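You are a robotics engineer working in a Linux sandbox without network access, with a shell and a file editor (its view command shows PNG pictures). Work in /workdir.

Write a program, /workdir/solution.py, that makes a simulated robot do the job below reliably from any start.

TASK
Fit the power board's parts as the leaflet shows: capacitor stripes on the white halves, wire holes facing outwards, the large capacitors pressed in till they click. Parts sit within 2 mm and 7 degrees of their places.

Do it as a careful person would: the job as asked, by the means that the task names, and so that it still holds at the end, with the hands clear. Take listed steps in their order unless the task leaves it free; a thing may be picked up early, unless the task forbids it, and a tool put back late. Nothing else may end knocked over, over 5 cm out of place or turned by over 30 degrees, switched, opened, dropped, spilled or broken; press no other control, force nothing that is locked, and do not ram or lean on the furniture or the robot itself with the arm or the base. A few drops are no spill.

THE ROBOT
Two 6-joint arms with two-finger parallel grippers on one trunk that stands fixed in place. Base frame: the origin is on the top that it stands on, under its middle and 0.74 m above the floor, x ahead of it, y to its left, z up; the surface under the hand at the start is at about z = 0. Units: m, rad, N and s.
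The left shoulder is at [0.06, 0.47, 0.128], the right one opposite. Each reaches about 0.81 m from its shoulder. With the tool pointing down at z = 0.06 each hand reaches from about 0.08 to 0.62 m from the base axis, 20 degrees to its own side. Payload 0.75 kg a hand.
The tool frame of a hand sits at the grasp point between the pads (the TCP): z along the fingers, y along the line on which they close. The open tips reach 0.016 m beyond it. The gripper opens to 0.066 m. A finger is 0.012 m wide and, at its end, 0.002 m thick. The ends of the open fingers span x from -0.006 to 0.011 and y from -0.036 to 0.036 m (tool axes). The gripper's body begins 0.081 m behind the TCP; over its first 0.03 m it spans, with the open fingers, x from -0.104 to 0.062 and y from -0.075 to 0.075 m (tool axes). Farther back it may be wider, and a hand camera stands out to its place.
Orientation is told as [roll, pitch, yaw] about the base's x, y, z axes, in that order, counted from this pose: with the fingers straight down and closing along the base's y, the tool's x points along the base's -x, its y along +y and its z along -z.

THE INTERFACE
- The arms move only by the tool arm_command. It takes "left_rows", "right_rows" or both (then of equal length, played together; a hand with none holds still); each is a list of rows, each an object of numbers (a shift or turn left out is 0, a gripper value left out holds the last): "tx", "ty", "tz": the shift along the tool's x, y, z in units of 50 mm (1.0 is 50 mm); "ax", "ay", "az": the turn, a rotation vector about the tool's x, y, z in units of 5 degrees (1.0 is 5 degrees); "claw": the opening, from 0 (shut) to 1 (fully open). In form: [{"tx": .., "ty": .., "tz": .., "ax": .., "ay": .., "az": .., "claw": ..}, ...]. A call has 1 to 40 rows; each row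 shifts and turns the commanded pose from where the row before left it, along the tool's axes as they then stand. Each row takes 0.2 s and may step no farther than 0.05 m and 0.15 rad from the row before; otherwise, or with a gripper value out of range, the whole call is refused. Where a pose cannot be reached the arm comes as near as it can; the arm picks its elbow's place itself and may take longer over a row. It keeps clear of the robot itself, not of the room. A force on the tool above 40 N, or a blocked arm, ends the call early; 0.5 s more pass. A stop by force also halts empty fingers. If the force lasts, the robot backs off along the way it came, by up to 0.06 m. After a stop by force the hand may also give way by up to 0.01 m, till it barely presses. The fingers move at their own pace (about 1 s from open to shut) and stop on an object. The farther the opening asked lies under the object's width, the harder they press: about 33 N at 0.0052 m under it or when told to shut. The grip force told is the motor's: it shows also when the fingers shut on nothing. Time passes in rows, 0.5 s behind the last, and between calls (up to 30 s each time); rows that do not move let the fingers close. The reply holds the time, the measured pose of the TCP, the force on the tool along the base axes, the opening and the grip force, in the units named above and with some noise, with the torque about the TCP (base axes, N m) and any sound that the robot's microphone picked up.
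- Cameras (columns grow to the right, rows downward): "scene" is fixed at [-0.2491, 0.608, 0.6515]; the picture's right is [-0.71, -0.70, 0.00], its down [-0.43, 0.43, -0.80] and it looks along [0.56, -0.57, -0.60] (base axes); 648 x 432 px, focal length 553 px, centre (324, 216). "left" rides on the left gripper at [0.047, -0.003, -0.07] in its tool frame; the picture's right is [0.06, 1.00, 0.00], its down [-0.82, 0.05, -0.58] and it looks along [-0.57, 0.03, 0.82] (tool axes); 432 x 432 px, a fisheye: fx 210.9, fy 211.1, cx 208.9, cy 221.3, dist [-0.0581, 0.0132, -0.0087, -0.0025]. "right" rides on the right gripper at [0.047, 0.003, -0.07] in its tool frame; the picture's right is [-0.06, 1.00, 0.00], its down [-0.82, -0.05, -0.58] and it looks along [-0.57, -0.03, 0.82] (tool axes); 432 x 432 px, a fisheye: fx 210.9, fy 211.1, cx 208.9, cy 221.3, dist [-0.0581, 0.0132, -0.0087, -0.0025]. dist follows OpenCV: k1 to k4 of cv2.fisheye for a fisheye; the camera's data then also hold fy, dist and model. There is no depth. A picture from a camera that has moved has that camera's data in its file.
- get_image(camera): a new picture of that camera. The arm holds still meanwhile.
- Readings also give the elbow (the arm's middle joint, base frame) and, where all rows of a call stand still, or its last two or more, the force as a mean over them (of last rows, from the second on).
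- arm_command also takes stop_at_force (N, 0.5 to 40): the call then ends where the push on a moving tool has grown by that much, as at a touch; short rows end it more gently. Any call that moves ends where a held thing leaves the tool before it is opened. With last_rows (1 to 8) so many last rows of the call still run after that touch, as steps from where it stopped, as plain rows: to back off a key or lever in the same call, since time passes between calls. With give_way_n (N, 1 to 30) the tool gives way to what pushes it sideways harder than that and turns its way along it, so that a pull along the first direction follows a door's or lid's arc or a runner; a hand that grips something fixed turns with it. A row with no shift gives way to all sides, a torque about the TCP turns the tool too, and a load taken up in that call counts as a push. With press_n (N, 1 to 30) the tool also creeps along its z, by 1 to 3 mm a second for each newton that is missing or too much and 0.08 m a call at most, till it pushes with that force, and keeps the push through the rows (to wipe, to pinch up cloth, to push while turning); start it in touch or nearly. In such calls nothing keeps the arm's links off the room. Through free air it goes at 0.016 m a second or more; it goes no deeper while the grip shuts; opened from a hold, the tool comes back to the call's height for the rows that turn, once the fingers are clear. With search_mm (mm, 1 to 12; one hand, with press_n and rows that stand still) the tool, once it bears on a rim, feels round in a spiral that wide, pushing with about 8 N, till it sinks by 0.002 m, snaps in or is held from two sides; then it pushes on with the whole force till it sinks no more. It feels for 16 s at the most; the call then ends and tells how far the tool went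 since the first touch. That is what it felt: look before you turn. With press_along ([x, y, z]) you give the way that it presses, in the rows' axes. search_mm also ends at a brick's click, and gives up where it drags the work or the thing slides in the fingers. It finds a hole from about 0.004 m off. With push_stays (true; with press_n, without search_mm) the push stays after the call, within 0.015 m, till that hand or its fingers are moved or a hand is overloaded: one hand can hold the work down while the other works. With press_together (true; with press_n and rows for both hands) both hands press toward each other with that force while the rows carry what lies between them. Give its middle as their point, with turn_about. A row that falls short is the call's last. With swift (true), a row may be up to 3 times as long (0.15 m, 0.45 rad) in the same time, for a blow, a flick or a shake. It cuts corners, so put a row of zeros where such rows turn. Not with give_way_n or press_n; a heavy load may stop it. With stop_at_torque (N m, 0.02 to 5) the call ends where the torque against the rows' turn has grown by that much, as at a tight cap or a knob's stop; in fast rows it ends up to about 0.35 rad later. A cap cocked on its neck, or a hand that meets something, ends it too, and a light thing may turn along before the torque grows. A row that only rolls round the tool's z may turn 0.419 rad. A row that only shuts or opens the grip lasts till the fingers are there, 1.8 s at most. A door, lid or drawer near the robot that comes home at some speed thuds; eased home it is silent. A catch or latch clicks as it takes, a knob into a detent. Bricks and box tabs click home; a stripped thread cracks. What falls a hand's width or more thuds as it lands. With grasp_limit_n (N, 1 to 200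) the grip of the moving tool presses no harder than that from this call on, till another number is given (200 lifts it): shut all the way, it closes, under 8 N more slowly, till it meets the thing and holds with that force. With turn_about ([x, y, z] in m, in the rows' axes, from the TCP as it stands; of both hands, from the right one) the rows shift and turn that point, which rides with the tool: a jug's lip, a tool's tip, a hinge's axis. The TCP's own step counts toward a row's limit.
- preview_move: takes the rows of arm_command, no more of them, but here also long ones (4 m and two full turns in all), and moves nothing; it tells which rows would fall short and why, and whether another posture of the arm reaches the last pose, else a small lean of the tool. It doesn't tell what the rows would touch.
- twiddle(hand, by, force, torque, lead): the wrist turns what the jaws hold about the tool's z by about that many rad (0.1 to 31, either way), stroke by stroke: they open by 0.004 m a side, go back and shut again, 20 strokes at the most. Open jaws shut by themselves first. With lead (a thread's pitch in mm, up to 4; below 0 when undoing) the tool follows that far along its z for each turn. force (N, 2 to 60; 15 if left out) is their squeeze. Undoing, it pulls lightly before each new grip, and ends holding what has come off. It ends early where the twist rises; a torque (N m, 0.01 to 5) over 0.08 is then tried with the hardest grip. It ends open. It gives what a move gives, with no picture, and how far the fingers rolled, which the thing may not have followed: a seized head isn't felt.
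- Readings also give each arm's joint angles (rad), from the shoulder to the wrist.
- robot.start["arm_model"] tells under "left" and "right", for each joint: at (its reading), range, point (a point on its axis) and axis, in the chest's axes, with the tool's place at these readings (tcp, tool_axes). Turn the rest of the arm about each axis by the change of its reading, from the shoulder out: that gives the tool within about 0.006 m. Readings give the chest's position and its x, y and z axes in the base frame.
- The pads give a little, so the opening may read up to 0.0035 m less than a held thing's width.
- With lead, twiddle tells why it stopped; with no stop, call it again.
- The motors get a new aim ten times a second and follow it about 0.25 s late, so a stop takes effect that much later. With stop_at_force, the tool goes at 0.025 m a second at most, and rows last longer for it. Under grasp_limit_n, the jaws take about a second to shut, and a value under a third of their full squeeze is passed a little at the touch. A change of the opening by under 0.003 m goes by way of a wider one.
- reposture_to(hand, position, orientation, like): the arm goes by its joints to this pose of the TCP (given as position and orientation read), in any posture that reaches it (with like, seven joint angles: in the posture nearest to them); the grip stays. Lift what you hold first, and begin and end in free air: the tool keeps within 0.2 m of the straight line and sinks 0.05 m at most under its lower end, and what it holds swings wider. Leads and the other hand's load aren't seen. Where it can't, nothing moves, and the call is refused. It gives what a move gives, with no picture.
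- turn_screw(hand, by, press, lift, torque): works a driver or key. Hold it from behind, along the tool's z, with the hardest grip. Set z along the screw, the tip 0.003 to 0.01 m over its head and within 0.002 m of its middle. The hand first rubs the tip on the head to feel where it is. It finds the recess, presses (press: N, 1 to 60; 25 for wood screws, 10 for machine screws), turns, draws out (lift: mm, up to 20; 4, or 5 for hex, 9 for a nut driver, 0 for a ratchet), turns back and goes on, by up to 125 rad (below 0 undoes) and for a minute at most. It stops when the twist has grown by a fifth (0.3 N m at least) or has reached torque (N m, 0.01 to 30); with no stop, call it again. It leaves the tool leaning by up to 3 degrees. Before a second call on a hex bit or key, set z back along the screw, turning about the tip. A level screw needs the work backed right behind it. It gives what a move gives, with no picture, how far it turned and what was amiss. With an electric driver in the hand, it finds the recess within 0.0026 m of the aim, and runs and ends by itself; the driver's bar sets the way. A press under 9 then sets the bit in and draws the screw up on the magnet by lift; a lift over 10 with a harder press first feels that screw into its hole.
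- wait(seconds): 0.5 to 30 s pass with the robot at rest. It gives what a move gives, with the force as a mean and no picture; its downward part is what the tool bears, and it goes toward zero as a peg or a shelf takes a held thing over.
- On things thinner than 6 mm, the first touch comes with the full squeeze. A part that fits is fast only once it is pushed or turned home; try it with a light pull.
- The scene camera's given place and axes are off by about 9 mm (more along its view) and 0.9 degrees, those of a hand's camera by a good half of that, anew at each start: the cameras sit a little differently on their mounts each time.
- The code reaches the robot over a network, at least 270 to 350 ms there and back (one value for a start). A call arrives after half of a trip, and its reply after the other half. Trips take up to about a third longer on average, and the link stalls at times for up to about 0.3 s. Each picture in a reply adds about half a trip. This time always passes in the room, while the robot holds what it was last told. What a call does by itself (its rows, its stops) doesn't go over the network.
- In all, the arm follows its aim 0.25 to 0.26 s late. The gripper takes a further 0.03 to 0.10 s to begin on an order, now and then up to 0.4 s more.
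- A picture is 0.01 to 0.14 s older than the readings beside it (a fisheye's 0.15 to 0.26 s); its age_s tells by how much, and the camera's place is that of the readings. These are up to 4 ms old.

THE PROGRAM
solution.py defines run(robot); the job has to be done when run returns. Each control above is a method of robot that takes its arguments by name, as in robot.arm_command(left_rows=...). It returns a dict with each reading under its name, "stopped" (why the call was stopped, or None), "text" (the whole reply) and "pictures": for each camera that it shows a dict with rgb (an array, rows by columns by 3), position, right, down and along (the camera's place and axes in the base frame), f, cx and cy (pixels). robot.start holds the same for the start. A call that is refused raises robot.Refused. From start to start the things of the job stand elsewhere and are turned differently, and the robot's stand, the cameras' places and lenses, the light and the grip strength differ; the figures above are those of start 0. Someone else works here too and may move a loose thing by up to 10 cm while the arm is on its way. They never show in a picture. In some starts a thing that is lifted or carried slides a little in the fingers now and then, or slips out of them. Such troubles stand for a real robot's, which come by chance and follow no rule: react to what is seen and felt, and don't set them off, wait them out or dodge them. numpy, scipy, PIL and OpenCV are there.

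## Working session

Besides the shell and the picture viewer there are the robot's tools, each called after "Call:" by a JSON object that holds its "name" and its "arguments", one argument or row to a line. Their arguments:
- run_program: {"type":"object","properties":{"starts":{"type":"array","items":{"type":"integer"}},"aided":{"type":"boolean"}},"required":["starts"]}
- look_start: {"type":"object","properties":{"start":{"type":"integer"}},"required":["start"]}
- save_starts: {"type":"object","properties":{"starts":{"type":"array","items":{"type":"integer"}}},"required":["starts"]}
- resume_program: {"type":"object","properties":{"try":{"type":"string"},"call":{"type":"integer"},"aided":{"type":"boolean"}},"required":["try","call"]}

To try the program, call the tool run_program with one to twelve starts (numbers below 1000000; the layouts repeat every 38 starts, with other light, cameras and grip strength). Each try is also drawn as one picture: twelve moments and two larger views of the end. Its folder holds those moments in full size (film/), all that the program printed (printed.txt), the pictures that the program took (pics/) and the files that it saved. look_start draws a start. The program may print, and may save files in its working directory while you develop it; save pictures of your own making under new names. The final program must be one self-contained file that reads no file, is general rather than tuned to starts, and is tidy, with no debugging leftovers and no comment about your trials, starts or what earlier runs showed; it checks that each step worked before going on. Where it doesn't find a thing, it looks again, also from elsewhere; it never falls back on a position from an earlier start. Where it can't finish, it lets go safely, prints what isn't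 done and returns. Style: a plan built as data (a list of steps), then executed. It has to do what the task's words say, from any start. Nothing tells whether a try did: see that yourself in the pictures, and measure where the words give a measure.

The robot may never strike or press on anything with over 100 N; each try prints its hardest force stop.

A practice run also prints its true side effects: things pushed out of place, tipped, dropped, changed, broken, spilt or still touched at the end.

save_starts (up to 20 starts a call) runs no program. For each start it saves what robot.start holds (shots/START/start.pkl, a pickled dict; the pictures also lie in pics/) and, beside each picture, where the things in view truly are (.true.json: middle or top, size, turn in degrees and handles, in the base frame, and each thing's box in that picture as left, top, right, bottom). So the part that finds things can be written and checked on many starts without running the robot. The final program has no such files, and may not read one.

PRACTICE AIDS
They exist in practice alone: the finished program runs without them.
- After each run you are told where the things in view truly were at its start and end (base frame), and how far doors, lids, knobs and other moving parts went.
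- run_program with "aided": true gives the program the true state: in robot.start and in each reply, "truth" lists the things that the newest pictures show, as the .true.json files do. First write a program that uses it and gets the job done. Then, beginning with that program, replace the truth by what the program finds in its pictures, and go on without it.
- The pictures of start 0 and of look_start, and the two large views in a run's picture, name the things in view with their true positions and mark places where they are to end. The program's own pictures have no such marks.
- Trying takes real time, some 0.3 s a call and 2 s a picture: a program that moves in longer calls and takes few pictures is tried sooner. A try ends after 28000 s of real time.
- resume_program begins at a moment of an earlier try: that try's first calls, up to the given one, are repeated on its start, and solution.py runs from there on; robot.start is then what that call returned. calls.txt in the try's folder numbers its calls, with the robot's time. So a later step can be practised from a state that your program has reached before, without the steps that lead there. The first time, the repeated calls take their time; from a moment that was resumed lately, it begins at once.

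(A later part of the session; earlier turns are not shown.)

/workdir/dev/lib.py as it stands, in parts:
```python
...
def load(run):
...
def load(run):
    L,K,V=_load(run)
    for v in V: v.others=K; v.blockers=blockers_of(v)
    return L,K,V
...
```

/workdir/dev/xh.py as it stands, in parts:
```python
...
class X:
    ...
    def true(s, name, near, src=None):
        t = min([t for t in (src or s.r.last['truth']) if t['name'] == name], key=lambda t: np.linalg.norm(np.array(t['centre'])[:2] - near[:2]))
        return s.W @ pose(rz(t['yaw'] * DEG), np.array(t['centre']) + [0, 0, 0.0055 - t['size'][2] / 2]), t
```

```bash
cd /workdir; cat dev/e7.py dev/e9.py; for f in runs/012_start*/printed.txt; do echo $f; cut -c1-210 $f | head -40; done
```

```text
def main(r):
    x = X(r); L, R = x.arms['left'], x.arms['right']
    has = lambda n, p: any(t['name'] == n and np.hypot(t['centre'][0] - p[0], t['centre'][1] - p[1]) < 0.003 for t in r.start['truth'])
    ALL = [[('large capacitor', (0.209, 0.181)), ('large capacitor', (0.312, 0.257)), ('screw terminal', (0.423, 0.254))],
           [('power relay', (0.316, -0.234)), ('small capacitor', (0.248, 0.321))],
           [('small capacitor', (0.282, 0.219)), ('large capacitor', (0.389, 0.214)), ('film capacitor', (0.455, 0.29))],
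           [('heat sink', (0.274, -0.236)), ('film capacitor', (0.24, 0.324)), ('large capacitor', (0.37, 0.33))]]
    jobs = [j for j in ALL if has(*j[0])][0]
    x.calibrate()
    def blocks(): return [t for t in r.last['truth'] if 'parts block' in t['name']]
    for name, near in jobs:
        a = L if near[1] > 0 else R; o = x.other(a); near = np.array(near)
        x.go(a, pose(pointing(), (*(near - [0.02, 0]), 0.13)), rest=1); r.tag = ('look', name); a.look(); a.read(r.wait(seconds=0.5))
        P, t = x.true(name, near); Hh = t['size'][2] - 0.0055
        def state(what): t = x.true(name, near)[1]; print('  ', what, t['centre'], t.get('tilt'), [(b['centre'], b['tilt']) for b in blocks()], a.reply[a.side + '_contact_force'][2], a.reply[o.side + '_contact_force'][2], a.opening, sounds(a.reply))
        gy = 90 if name == 'power relay' else 0
        opts = [pose(pointing((gy + k) * DEG), (0, 0, Hh + 0.016 - min(Hh - 0.004, 0.022))) @ shift(x=-0.004) for k in ((0, 180) if 'l cap' not in name and 'e cap' not in name else range(0, 360, 45))]
        b = min(blocks(), key=lambda b: abs(b['centre'][1] - near[1])); B = x.W @ pose(rz(b['yaw'] * DEG), b['centre']); half = np.array(b['size'][:2]) / 2
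        things = together([box((-20, 20), (-20, 20), (0, t['foot_top_z'][1] * 1e3)).at(shift(*t['centre'][:2])) for t in r.last['truth'] if t['name'] in PINS]) + box((-120, 120), (-72, 72), (-22, 6)).at(x.C.board)
        best = None; p = moved(inverse(B), P[:3, 3])[:2]
        for G in opts:
            q = a.reach(P @ G)
            if q is None: continue
            obs = TABLE + things + x.leaf + together(a.bodies(q, hand(0.045))) + together(a.bodies(a.reach(shift(z=0.03) @ P @ G), hand(0.045)))
            for u in np.linspace(-1, 1, 7) * (half[0] - 0.012):
                for v in np.linspace(-1, 1, 7) * (half[1] - 0.012):
                    h = np.array([u, v]); lever = min(min((half - h) / (half - p).clip(1e-3)), min((half + h) / (half + p).clip(1e-3)))
                    if best and lever < best[0]: continue
                    tip = moved(B, [u, v, 0.006]); d = tip - o.shoulder; az = np.arctan2(d[1], d[0]) - o.sign * np.pi / 2
                    for tilt, roll in itertools.product((15, 25, 35, 45, 52), (0, 90, -90)):
                        H = slanted(o.side, tilt, roll, tip, az / DEG) @ shift(x=-0.005, z=-0.016); qo = o.reach(H)
                        if qo is not None and o.reach(shift(z=0.02) @ H) is not None and clearance(o, qo, hand(0.0), obs) > 0.005 and (not best or lever > best[0]): best = (lever, G, H, tilt, roll); break
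        print(name, 'lever', best and (best[0], best[3:]))
        if not best: continue
        _, G, H, _, _ = best; T = P @ G
        x.go(a, shift(z=0.045) @ T, low=False, opening=0.045, rest=1); x.line(a, T, rest=1); a.settle(T, within(2, 1.2, 1.5), tries=2); a.grip(0); state('grasped')
        way = find_way(o, o.reach(shift(z=0.02) @ H), hand(0.0), x.obstacles(o, False) + things); o.grip(0); o.follow(way); x.line(o, shift(z=0.004) @ H, rest=1); x.line(o, shift(z=-0.016) @ H, step=0.004, free=False); state('held down')
        for z in (3, 6, 9, 12, 16, 20, 25):
            x.line(a, shift(z=z * MM) @ T, step=0.003, free=False, rest=1); state('pull %d %.1f' % (z, (a.here() - T)[2, 3] * 1e3))
            if (a.here() - T)[2, 3] > 0.012: break
        x.line(o, shift(z=0.025) @ H, free=False); state('let go'); x.low = things; x.park(o)
        if any(b['centre'][2] > 0.007 for b in blocks()): x.line(a, T, step=0.004, free=False)
        else:
            D = T.copy(); D[:2, 3] = (0.15, near[1] + 0.02); D[2, 3] -= 0.0065; x.line(a, shift(z=0.07) @ T)
            if a.reach(D) is not None:
                x.go(a, shift(z=0.03) @ D); x.line(a, D, step=0.004, rest=1); near = D[:2, 3]; T = D
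                for z in (6, 12, 18, 24): x.line(a, shift(z=-z * MM) @ T, step=0.003, free=False, rest=1); state('push %d %.1f' % (z, (a.here() - T)[2, 3] * 1e3))
                x.line(a, T, free=False)
        a.grip(0.045); x.line(a, shift(z=0.07) @ T); x.low = box((-100, 900), (-400, 500), (0, 55)); x.park(a); o.grip(0.066)
HALF = {'film capacitor': (13, 5.5), 'buzzer': (9, 9), 'screw terminal': (11.5, 6), 'choke': (10, 10), 'small capacitor': (8, 8), 'power relay': (6.5, 14.5), 'transformer': (20.5, 17.5), 'heat sink': (17.5, 6.5), 'large capacitor': (12.5, 12.5)}
def about(p, R): return shift(*p) @ pose(R) @ shift(*-np.array(p))
def main(r):
    x = X(r); L, R = x.arms['left'], x.arms['right']
    x.calibrate()
    seen = {(t['name'], round(t['centre'][0], 2), round(t['centre'][1], 2)): t for e in [dict(rep=r.start)] + r.log for t in e['rep'].get('truth', []) if t['name'] in PINS and t['foot_top_z'][0] > 0.004}
    for t in seen.values():
        name, near = t['name'], np.array(t['centre'][:2]); a = L if near[1] > 0 else R; o = x.other(a)
        if name == 'buzzer': continue
        x.go(a, pose(pointing(), (*(near - [0.02, 0]), 0.13)), rest=1); r.tag = ('look', name); a.look(); a.read(r.wait(seconds=0.5))
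        P, t = x.true(name, near); Hh = t['size'][2] - 0.0055
        def blocks(): return [b for b in r.last['truth'] if 'parts block' in b['name'] and (b['centre'][1] > 0) == (near[1] > 0)]
        def state(what):
            t = x.true(name, near)[1]; T = a.reply[a.side + '_wrist_torque']; print('  ', what, 'z%.0f' % (t['centre'][2] * 1e3), 't', t.get('tilt'), [('%.0f' % (b['centre'][2] * 1e3), b['tilt']) for b in blocks()], 'F', a.reply[a.side + '_contact_force'][2], 'T%.2f' % np.hypot(*T[:2]), a.opening, a.reply['stopped'] or '')
        best = None; AMP = 30 * DEG
        F = P; half = HALF[name][0] * MM
        S = [shift(z=(0.0015 * i + 0.003 * abs(np.sin(t)) * 2)) @ about((0, 0, -0.001), ry(t)) for i in range(6) for t in np.linspace(AMP * (-1) ** (i + 1) * (i > 0), AMP * (-1) ** i, 9)[1:]]
        for k in (90, -90):
            G = pose(pointing(k * DEG), (0, 0, Hh + 0.016 - min(Hh - 0.005, 0.026))) @ shift(x=-0.004)
            qs = [a.reach(F @ M @ G) for M in [np.eye(4), shift(z=0.04)] + S[:16]]
            if all(q is not None for q in qs):
                obs = x.leaf + TABLE.at(shift(z=0.012)) + box((-120, 120), (-72, 72), (-22, 6)).at(x.C.board); c = min(clearance(a, q, hand(2 * half), obs) for q in qs)
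                score = min(c, 0.002) - 0.0001 * np.abs(np.diff(qs, axis=0)).sum()
                if not best or score > best[0]: best = (score, G, c, qs)
        print(name, near, t['yaw'], best and round(best[2], 3))
        if not best: continue
        G = best[1]; T = F @ G; op = 2 * half + 0.018; hold = None
        if a is R and blocks():
            b = blocks()[0]; B = x.W @ pose(rz(b['yaw'] * DEG), b['centre']); hb = np.array(b['size'][:2]) / 2; p = moved(inverse(B), P[:3, 3])[:2]
            things = together([box((-20, 20), (-20, 20), (0, t['foot_top_z'][1] * 1e3)).at(shift(*t['centre'][:2])) for t in r.last['truth'] if t['name'] in PINS]) + box((-120, 120), (-72, 72), (-22, 6)).at(x.C.board)
            obs = TABLE + things + x.leaf + together([together(a.bodies(q, hand(2 * half))) for q in (best[3][0], best[3][1], best[3][9], best[3][17])])
            for v in np.linspace(-1, 1, 15) * (hb[1] - 0.015):
                h = np.array([0, v]); lever = min((hb[1] - v) / max(hb[1] - p[1], 1e-3), (hb[1] + v) / max(hb[1] + p[1], 1e-3))
                if hold and lever < hold[0]: continue
                tip = moved(B, [0, v, 0.006]); d = tip - o.shoulder; az = np.arctan2(d[1], d[0]) - o.sign * np.pi / 2
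                for tilt, roll, dz in itertools.product((35, 45, 50), (0, 90, -90), (0, 20, -20)):
                    H = slanted(o.side, tilt, roll, tip, az / DEG + dz) @ shift(x=-0.005, z=-0.016); qo = o.reach(H)
                    if qo is not None and o.reach(shift(z=0.02) @ H) is not None and clearance(o, qo, hand(0.0), obs) > 0.004 and (not hold or lever > hold[0]): hold = (lever, H, tilt, roll); break
            print('  hold', hold and (round(hold[0], 2), hold[2:]))
        x.go(a, shift(z=0.045) @ T, low=False, opening=op, rest=1); x.line(a, T, rest=1); a.settle(T, within(2, 1.2, 1.5), tries=2); a.grip(0); a.look(); state('grasped')
        if hold:
            H = hold[1]; way = find_way(o, o.reach(shift(z=0.02) @ H), hand(0.0), x.obstacles(o, False) + things); o.grip(0); o.follow(way); x.line(o, shift(z=0.002) @ H, rest=1)
            o.read(r.arm_command(**{o.side + '_rows': [STILL] * 12}, press_n=20, press_along=(H[:3, :3].T @ -UP).tolist(), push_stays=True)); print('  pressed', o.reply[o.side + '_contact_force'], (o.here() - H)[:3, 3] * 1e3, sounds(o.reply)); a.look()
        for i in range(6):
            a.follow([a.joints(F @ M @ G) for M in S[8 * i:8 * i + 8]], free=False, rest=1); state('stroke %d' % i)
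        x.line(a, shift(z=0.008) @ T, free=False); x.line(a, shift(z=0.018) @ T, step=0.004, free=False, rest=1); state('lifted')
        done = not any(b['centre'][2] > 0.0075 or b['tilt'] > 1 for b in blocks()); D = T
        if hold: o.take_aim(); x.line(o, shift(z=0.03) @ H, free=False); x.park(o); o.grip(0.066)
        if done:
            D = shift(z=0.05) @ T; x.line(a, D); D[:2, 3] = (0.1, near[1] * 0.6); D[2, 3] = T[2, 3]
            if a.reach(D) is not None: x.go(a, shift(z=0.04) @ D, low=False); x.line(a, D)
            else: D = shift(z=0.01) @ T; x.line(a, D)
        else: x.line(a, T, free=False)
        a.grip(op); x.line(a, shift(z=0.06) @ D); x.park(a)
runs/012_start0/printed.txt
screw terminal pry
   grasped [0.424, 0.254, 0.019] 36.0 2 [('wide', [0.332, 0.258, 0.006], -90.0, 0)] [1.4, -1.4, -0.8] [0.13, -0.12, 0.09] 0.0115 []
   lifted [0.422, 0.253, 0.029] 36.0 1 [('wide', [0.331, 0.258, 0.012], -90.0, 3)] [-1.5, 1.5, -6.9] [0.47, 0.04, 0.06] 0.0115 []
   pry 6 [0.422, 0.254, 0.019] 36.0 3 [('wide', [0.332, 0.258, 0.006], -90.0, 0)] [3.4, -1.9, 0.5] [0.61, 0.19, 0.02] 0.0115 []
   pry 12 [0.422, 0.254, 0.019] 36.0 7 [('wide', [0.332, 0.258, 0.006], -90.0, 0)] [5.0, -2.9, -0.2] [0.53, 0.18, -0.05] 0.012 []
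   pry 18 [0.421, 0.254, 0.02] 37.0 12 [('wide', [0.332, 0.258, 0.006], -90.0, 0)] [4.6, -1.7, 0.1] [0.59, 0.18, -0.06] 0.0123 []
   pry 24 [0.421, 0.255, 0.02] 37.0 17 [('wide', [0.332, 0.258, 0.006], -90.0, 0)] [3.3, -2.5, -0.5] [0.17, 0.2, -0.1] 0.0125 []
   pry 30 [0.42, 0.256, 0.021] 37.0 26 [('wide', [0.332, 0.258, 0.006], -90.0, 0)] [1.4, 0.7, 0.4] [0.23, 0.21, -0.14] 0.012 []
   lifted [0.421, 0.256, 0.039] 37.0 29 [('wide', [0.332, 0.258, 0.006], -90.0, 0)] [0.6, 0.0, -4.0] [0.01, -0.11, 0.12] 0.0115 []
   set down [0.162, 0.263, 0.006] 35.0 90 [('wide', [0.332, 0.258, 0.006], -90.0, 0)] [-0.2, -0.9, -3.3] [-0.18, 0.0, 0.0] 0.0455 []
large capacitor hold
   grasped [0.209, 0.181, 0.029] 28.0 0 [('wide', [0.332, 0.258, 0.006], -90.0, 0)] [0.7, 0.6, 6.9] [0.14, 0.11, 0.01] 0.0235 []
   lifted [0.208, 0.183, 0.044] 28.0 0 [('wide', [0.331, 0.258, 0.014], -91.0, 4)] [0.8, 0.3, -7.6] [-0.1, -0.07, 0.01] 0.0235 []
[ 1.27  0.86  1.01 -0.03  0.65  0.01]
Traceback (most recent call last):
  File "solution.py", line 551, in run
    try: main(r)
         ~~~~^^^
  File "solution.py", line 622, in main
    print(R.joints(H)); jgo(R, shift(z=0.03) @ H, via=0, opening=0.0); lgo(R, shift(z=-0.012) @ H, step=0.005, free=False); print(R.reply['right_contact_force'], R.here()[:3, 3] - H[:3, 3])
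                                                                       ~~~^^^^^^^^^^^^^^^^^^^^^^^^^^^^^^^^^^^^^^^^^^^^^^^^
  File "solution.py", line 559, in lgo
    def lgo(a, B, step=0.01, **k): return a.follow(a.straight_line(a.here(), B, step), **k)
                                          ~~~~~~~~^^^^^^^^^^^^^^^^^^^^^^^^^^^^^^^^^^^^^^^^^
  File "solution.py", line 562, in _logged
    q0, aim0, b = self.at.copy(), self.aim.copy(), self.bias.copy(); rep = _follow(self, path, *a, **k)
                                                                           ~~~~~~~^^^^^^^^^^^^^^^^^^^^^
  File "solution.py", line 318, in follow
    reply = self.send(rows, **options)
  File "solution.py", line 301, in send
    self.take_aim()
    ~~~~~~~~~~~~~^^
  File "solution.py", line 270, in take_aim
    self.read(self.robot.reposture_to(hand=self.side, like=self.reply[self.side + "_joint angles"], **told))
              ~~~~~~~~~~~~~~~~~~~~~~~^^^^^^^^^^^^^^^^^^^^^^^^^^^^^^^^^^^^^^^^^^^^^^^^^^^^^^^^^^^^^^^^^^^^^^
  File "solution.py", line 544, in call
runs/012_start4/printed.txt
Traceback (most recent call last):
  File "solution.py", line 551, in run
    try: main(r)
         ~~~~^^^
  File "solution.py", line 598, in main
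    C, W = calibrate(r, arms, ['left', 'right'])
           ~~~~~~~~~^^^^^^^^^^^^^^^^^^^^^^^^^^^^
  File "solution.py", line 573, in calibrate
    b = [t for t in r.start['truth'] if 'holder' in t['name']][0]['centre']
        ~~~~~~~~~~~~~~~~~~~~~~~~~~~~~~~~~~~~~~~~~~~~~~~~~~~~~~^^^
IndexError: list index out of range
runs/012_start5/printed.txt
Traceback (most recent call last):
  File "solution.py", line 551, in run
    try: main(r)
         ~~~~^^^
  File "solution.py", line 598, in main
    C, W = calibrate(r, arms, ['left', 'right'])
           ~~~~~~~~~^^^^^^^^^^^^^^^^^^^^^^^^^^^^
  File "solution.py", line 573, in calibrate
    b = [t for t in r.start['truth'] if 'holder' in t['name']][0]['centre']
        ~~~~~~~~~~~~~~~~~~~~~~~~~~~~~~~~~~~~~~~~~~~~~~~~~~~~~~^^^
IndexError: list index out of range
runs/012_start6/printed.txt
buzzer pry
   grasped [0.342, -0.273, 0.016] 8.0 0 [('narr', [0.313, -0.285, 0.006], -85.0, 0)] [0.7, 1.6, 2.4] [-0.09, 0.09, 0.0] 0.0166 []
   lifted [0.343, -0.273, 0.035] 8.0 0 [('narr', [0.313, -0.286, 0.006], -85.0, 0)] [0.8, 0.2, -3.3] [0.03, -0.12, 0.0] 0.0166 []
   set down [0.15, -0.265, 0.009] 1.0 90 [('narr', [0.313, -0.286, 0.006], -85.0, 0)] [1.0, 1.0, -3.0] [0.12, -0.01, -0.04] 0.0445 []
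film capacitor pry
   grasped [0.455, 0.29, 0.019] 119.0 1 [('wide', [0.336, 0.219, 0.006], -89.0, 0)] [0.4, -0.4, 4.2] [-0.12, -0.02, -0.05] 0.0099 []
   lifted [0.454, 0.291, 0.03] 119.0 1 [('wide', [0.335, 0.219, 0.012], -89.0, 2)] [1.4, -0.3, -7.3] [-0.1, -0.22, 0.02] 0.0099 []
   pry 6 [0.453, 0.291, 0.019] 119.0 5 [('wide', [0.335, 0.219, 0.006], -89.0, 0)] [5.3, -1.2, -1.4] [-0.11, 0.15, 0.0] 0.0099 []
   pry 12 [0.452, 0.29, 0.02] 118.0 10 [('wide', [0.335, 0.219, 0.006], -89.0, 0)] [4.5, -1.7, -0.7] [-0.2, 0.19, 0.02] 0.0101 []
   pry 18 [0.451, 0.29, 0.02] 118.0 16 [('wide', [0.335, 0.219, 0.006], -89.0, 0)] [0.6, -0.7, 1.8] [-0.16, 0.22, 0.01] 0.0101 []
   pry 24 [0.45, 0.29, 0.021] 117.0 22 [('wide', [0.335, 0.219, 0.006], -89.0, 0)] [1.2, 0.0, 0.7] [-0.07, 0.23, 0.03] 0.0101 []
   pry 30 [0.449, 0.289, 0.021] 116.0 28 [('wide', [0.335, 0.219, 0.006], -89.0, 0)] [-6.9, 2.6, 13.1] [0.13, 0.26, 0.1] 0.0101 []
   lifted [0.447, 0.29, 0.033] 117.0 29 [('wide', [0.334, 0.22, 0.012], -89.0, 2)] [1.8, -0.5, -8.4] [-0.19, -0.11, -0.08] 0.0099 []
small capacitor pry
   grasped [0.281, 0.218, 0.022] -179.0 0 [('wide', [0.335, 0.218, 0.006], -89.0, 0)] [4.2, -2.9, 0.5] [-0.27, -0.02, 0.01] 0.0149 []
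   lifted [0.28, 0.216, 0.022] -178.0 1 [('wide', [0.333, 0.217, 0.006], -88.0, 0)] [2.2, -4.4, -6.9] [-0.24, 0.06, -0.02] 0.0147 []
   set down [0.279, 0.215, 0.022] -178.0 0 [('wide', [0.333, 0.217, 0.006], -88.0, 0)] [-0.2, -1.3, -3.1] [-0.12, -0.07, 0.02] 0.0456 []
large capacitor twist
   grasped [0.386, 0.213, 0.03] 121.0 1 [('wide', [0.332, 0.217, 0.006], -88.0, 0)] [-3.5, 4.6, 0.8] [-0.1, 0.01, 0.0] 0.0235 []
   lifted [0.387, 0.213, 0.042] 121.0 2 [('wide', [0.333, 0.216, 0.014], -88.0, 4)] [-1.4, 0.6, -8.6] [0.36, 0.13, -0.07] 0.0235 []
   twisted [0.387, 0.211, 0.04] 121.0 1 [('wide', [0.333, 0.214, 0.012], -87.0, 3)] [2.0, -1.3, -7.5] [0.01, 0.0, 0.19] 0.0235 []
   twisted [0.387, 0.21, 0.037] 121.0 1 [('wide', [0.333, 0.212, 0.01], -87.0, 2)] [2.6, -2.7, -6.9] [-0.06, -0.09, 0.18] 0.0235 []
   twisted [0.387, 0.211, 0.035] 122.0 1 [('wide', [0.333, 0.212, 0.008], -86.0, 1)] [-0.4, 1.3, -7.2] [0.17, -0.03, 0.11] 0.0235 []
   rocked [0.387, 0.21, 0.032] 123.0 1 [('wide', [0.333, 0.212, 0.006], -86.0, 0)] [4.2, -3.1, -2.7] [0.04, 0.21, -0.11] 0.0233 []
   rocked [0.39, 0.208, 0.032] 122.0 3 [('wide', [0.335, 0.21, 0.006], -87.0, 0)] [0.7, 0.0, 5.8] [0.07, 0.02, -0.01] 0.0 []
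   pry 6 [0.391, 0.208, 0.031] 122.0 7 [('wide', [0.335, 0.21, 0.006], -87.0, 0)] [3.4, -0.6, 13.5] [-0.12, 0.02, -0.02] 0.0 []
   pry 12 [0.389, 0.208, 0.031] 122.0 0 [('wide', [0.335, 0.21, 0.006], -87.0, 0)] [4.0, -3.6, 12.8] [-0.29, -0.1, -0.01] 0.0 []
   pry 18 [0.389, 0.208, 0.03] 122.0 1 [('wide', [0.335, 0.21, 0.006], -87.0, 0)] [-1.3, 2.4, 17.7] [0.09, 0.22, -0.07] 0.0 []
   pry 24 [0.389, 0.208, 0.03] 121.0 1 [('wide', [0.335, 0.21, 0.006], -87.0, 0)] [-0.3, 1.4, 16.7] [0.0, 0.1, -0.04] 0.0 []
   pry 30 [0.389, 0.208, 0.029] 121.0 0 [('wide', [0.335, 0.21, 0.006], -87.0, 0)] [-4.0, 1.1, 27.1] [-0.21, 0.23, -0.19] 0.0 []
   lifted [0.389, 0.208, 0.029] 122.0 0 [('wide', [0.335, 0.21, 0.006], -87.0, 0)] [0.3, -0.3, -3.6] [-0.05, -0.12, 0.06] 0.0 []
   set down [0.112, 0.024, 0.013] -133.0 90 [] [0.3, -1.1, -3.7] [-0.16, -0.04, 0.02] 0.0451 []
```

```bash
cd /workdir; for f in runs/015_start*/printed.txt; do echo $f; cut -c1-170 $f; done; python - <<'EOF'
import json,glob
for s in range(38):
    T={}
    for f in glob.glob(f'/workdir/shots/{s}/pics/*.true.json'):
        d=json.load(open(f)); d=d if isinstance(d,list) else d.get('things',d)
        for t in d: T[(t['name'],tuple(t.get('centre',t.get('middle',[]))))]=t
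    B=[t for t in T.values() if 'parts block' in t['name']]
    W=[t for t in T.values() if 0.004<t.get('foot_top_z',0)<0.009 and 'block' not in t['name']]
    if s==0: print(list(T.values())[0])
EOF
```

```text
runs/015_start29/printed.txt
again -0.03899999999999998
screw terminal [0.21 0.24] -21.0 0.001
   grasped z19 t 0 [('6', 0)] F -0.6 T0.11 0.0218 
   stroke 0 z22 t 28 [('6', 0)] F 7.4 T0.19 0.0218 
   stroke 1 z19 t 28 [('7', 1)] F -6.2 T0.25 0.0221 
   stroke 2 z25 t 30 [('6', 0)] F 5.6 T0.16 0.0218 
   stroke 3 z24 t 29 [('6', 0)] F -1.7 T0.11 0.0218 
   stroke 4 z26 t 30 [('6', 0)] F 0.2 T0.14 0.0218 
   stroke 5 z29 t 30 [('6', 0)] F -1.7 T0.12 0.0218 
   lifted z37 t 1 [('6', 0)] F -3.8 T0.16 0.0218 
transformer [0.31 0.38] 0.0 -0.005
   grasped z23 t 0 [('6', 0)] F 5.9 T0.16 0.0403 
   stroke 0 z32 t 29 [('6', 0)] F 19.1 T0.19 0.0403 
   stroke 1 z31 t 28 [('6', 0)] F 15.0 T0.66 0.0406 
   stroke 2 z32 t 32 [('6', 0)] F 10.1 T0.23 0.0406 
   stroke 3 z31 t 28 [('6', 0)] F 2.1 T0.26 0.0406 
   stroke 4 z32 t 32 [('6', 0)] F 0.7 T0.20 0.0406 
   stroke 5 z34 t 28 [('6', 0)] F -2.3 T0.12 0.0406 
   lifted z44 t 2 [('6', 0)] F -5.0 T0.16 0.0406 
runs/015_start4/printed.txt
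film capacitor [0.24 0.32] 78.0 -0.0
   grasped z19 t 3 [('6', 0)] F 4.4 T0.11 0.025 
   stroke 0 z20 t 6 [('6', 0)] F 13.4 T0.43 0.0296 
   stroke 1 z26 t 28 [('6', 0)] F 15.9 T0.39 0.0252 
   stroke 2 z25 t 31 [('6', 0)] F 13.3 T0.34 0.0247 
   stroke 3 z28 t 31 [('6', 0)] F 9.9 T0.25 0.0247 
   stroke 4 z26 t 31 [('6', 0)] F 1.4 T0.19 0.0247 
   stroke 5 z29 t 32 [('6', 0)] F -0.7 T0.14 0.0247 
   lifted z38 t 11 [('6', 0)] F -4.7 T0.19 0.0247 
heat sink [ 0.27 -0.24] 6.0 0.003
   grasped z28 t 0 [('6', 0)] F -0.6 T0.18 0.0348 
   stroke 0 z31 t 1 [('8', 1)] F 2.8 T1.20 0.0455 
   stroke 1 z40 t 17 [('39', 17)] F 12.7 T0.92 0.0385 
   stroke 2 z35 t 2 [('10', 2)] F 4.0 T1.33 0.0452 
   stroke 3 z39 t 16 [('38', 16)] F 5.7 T0.78 0.0385 
   stroke 4 z37 t 3 [('12', 3)] F 4.8 T1.19 0.0452 
   stroke 5 z40 t 18 [('41', 18)] F 16.1 T0.62 0.0377 
   lifted z41 t 8 [('15', 8)] F -4.7 T0.30 0.0346 
large capacitor [0.37 0.33] 26.0 0.009
   grasped z30 t 0 [('6', 0)] F 4.5 T0.16 0.0234 
   stroke 0 z35 t 14 [('14', 4)] F 5.6 T1.30 0.0283 
   stroke 1 z31 t 13 [('6', 0)] F 2.8 T0.76 0.0289 
   stroke 2 z33 t 14 [('9', 1)] F -4.7 T0.74 0.0281 
   stroke 3 z32 t 14 [('6', 0)] F 2.3 T0.62 0.0278 
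   stroke 4 z34 t 31 [('6', 0)] F -0.8 T0.18 0.0234 
   stroke 5 z37 t 29 [('6', 0)] F -0.7 T0.12 0.0234 
   lifted z46 t 3 [('6', 0)] F -4.6 T0.17 0.0234 
runs/015_start5/printed.txt
small capacitor [0.25 0.32] 20.0 0.003
   grasped z23 t 0 [('6', 0)] F 3.4 T0.18 0.0145 
   stroke 0 z25 t 16 [('7', 1)] F -1.9 T0.77 0.0174 
   stroke 1 z23 t 12 [('6', 0)] F 5.1 T0.62 0.0186 
   stroke 2 z27 t 14 [('8', 1)] F -2.2 T0.63 0.018 
   stroke 3 z25 t 12 [('7', 1)] F -0.3 T0.64 0.0186 
   stroke 4 z28 t 13 [('9', 1)] F -2.5 T0.59 0.0183 
   stroke 5 z24 t 4 [('6', 0)] F 11.6 T0.36 0.0188 
   lifted z33 t 1 [('12', 2)] F -9.1 T0.08 0.0142 
power relay [ 0.32 -0.23] -127.0 0.004
  hold None
   grasped z23 t 1 [('6', 0)] F 16.2 T1.05 0.0119 
   stroke 0 z31 t 20 [('12', 13)] F 9.3 T0.69 0.0139 
   stroke 1 z30 t 26 [('15', 18)] F 4.5 T0.47 0.0128 
   stroke 2 z29 t 29 [('8', 4)] F -3.3 T0.13 0.0119 
   stroke 3 z31 t 31 [('6', 0)] F -0.4 T0.16 0.0119 
   stroke 4 z33 t 29 [('6', 0)] F -1.2 T0.14 0.0119 
   stroke 5 z33 t 31 [('6', 0)] F 0.5 T0.15 0.0119 
   lifted z43 t 5 [('6', 0)] F -3.4 T0.17 0.0119 
runs/015_start6/printed.txt
again -0.0026446533203124956
film capacitor [0.46 0.29] 119.0 -0.049
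   grasped z19 t 2 [('6', 0)] F 5.2 T0.07 0.025 
   stroke 0 z23 t 21 [('6', 0)] F 2.5 T0.47 0.0271 
   stroke 1 z30 t 14 [('12', 3)] F 5.4 T1.45 0.0281 
   stroke 2 z29 t 33 [('6', 0)] F -1.3 T0.14 0.0252 
   stroke 3 z30 t 27 [('6', 0)] F -0.3 T0.13 0.0252 
   stroke 4 z31 t 33 [('6', 0)] F -1.9 T0.12 0.0252 
   stroke 5 z34 t 27 [('6', 0)] F 0.0 T0.19 0.0252 
   lifted z40 t 3 [('6', 0)] F -3.5 T0.16 0.0252 
small capacitor [0.28 0.22] -179.0 0.002
   grasped z21 t 0 [('6', 0)] F 5.1 T0.14 0.0153 
   stroke 0 z22 t 10 [('6', 0)] F 12.9 T0.62 0.0191 
   stroke 1 z23 t 15 [('6', 0)] F -1.6 T0.61 0.0178 
   stroke 2 z23 t 18 [('6', 0)] F 7.0 T0.37 0.0168 
   stroke 3 z24 t 21 [('7', 0)] F -3.6 T0.46 0.016 
   stroke 4 z24 t 23 [('6', 0)] F 1.8 T0.22 0.0155 
   stroke 5 z31 t 28 [('6', 0)] F 0.0 T0.20 0.0147 
   lifted z39 t 4 [('6', 0)] F -4.6 T0.17 0.0147 
large capacitor [0.39 0.21] 119.0 0.009
   grasped z30 t 1 [('6', 0)] F 0.6 T0.18 0.0235 
   stroke 0 z35 t 18 [('10', 2)] F -0.6 T0.74 0.0273 
   stroke 1 z36 t 30 [('6', 0)] F -1.3 T0.16 0.0235 
   stroke 2 z37 t 34 [('6', 0)] F -1.5 T0.13 0.0235 
   stroke 3 z38 t 31 [('6', 0)] F 0.4 T0.15 0.0235 
   stroke 4 z40 t 34 [('6', 0)] F -2.0 T0.13 0.0235 
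   stroke 5 z42 t 31 [('6', 0)] F 0.3 T0.16 0.0235 
   lifted z50 t 13 [('6', 0)] F -2.6 T0.17 0.0235 Traceback (most recent call last):
  File "<stdin>", line 8, in <module>
TypeError: '<' not supported between instances of 'float' and 'list'
```

```bash
cd /workdir; ls; wc -l src/*
```

```text
__pycache__
dev
pics
runs
shots
solution.py
src
start0
tmp
    98 src/10_geometry.py
    90 src/15_solids.py
    88 src/20_view.py
   119 src/30_kinematics.py
   142 src/35_arm.py
    50 src/37_travel.py
   184 src/40_board.py
   221 src/45_models.py
    50 src/46_kinds.py
   270 src/47_fit.py
   173 src/50_survey.py
   104 src/60_cell.py
   153 src/62_bench.py
   173 src/65_grasps.py
   157 src/70_handling.py
    32 src/75_fitting.py
  2104 total
```

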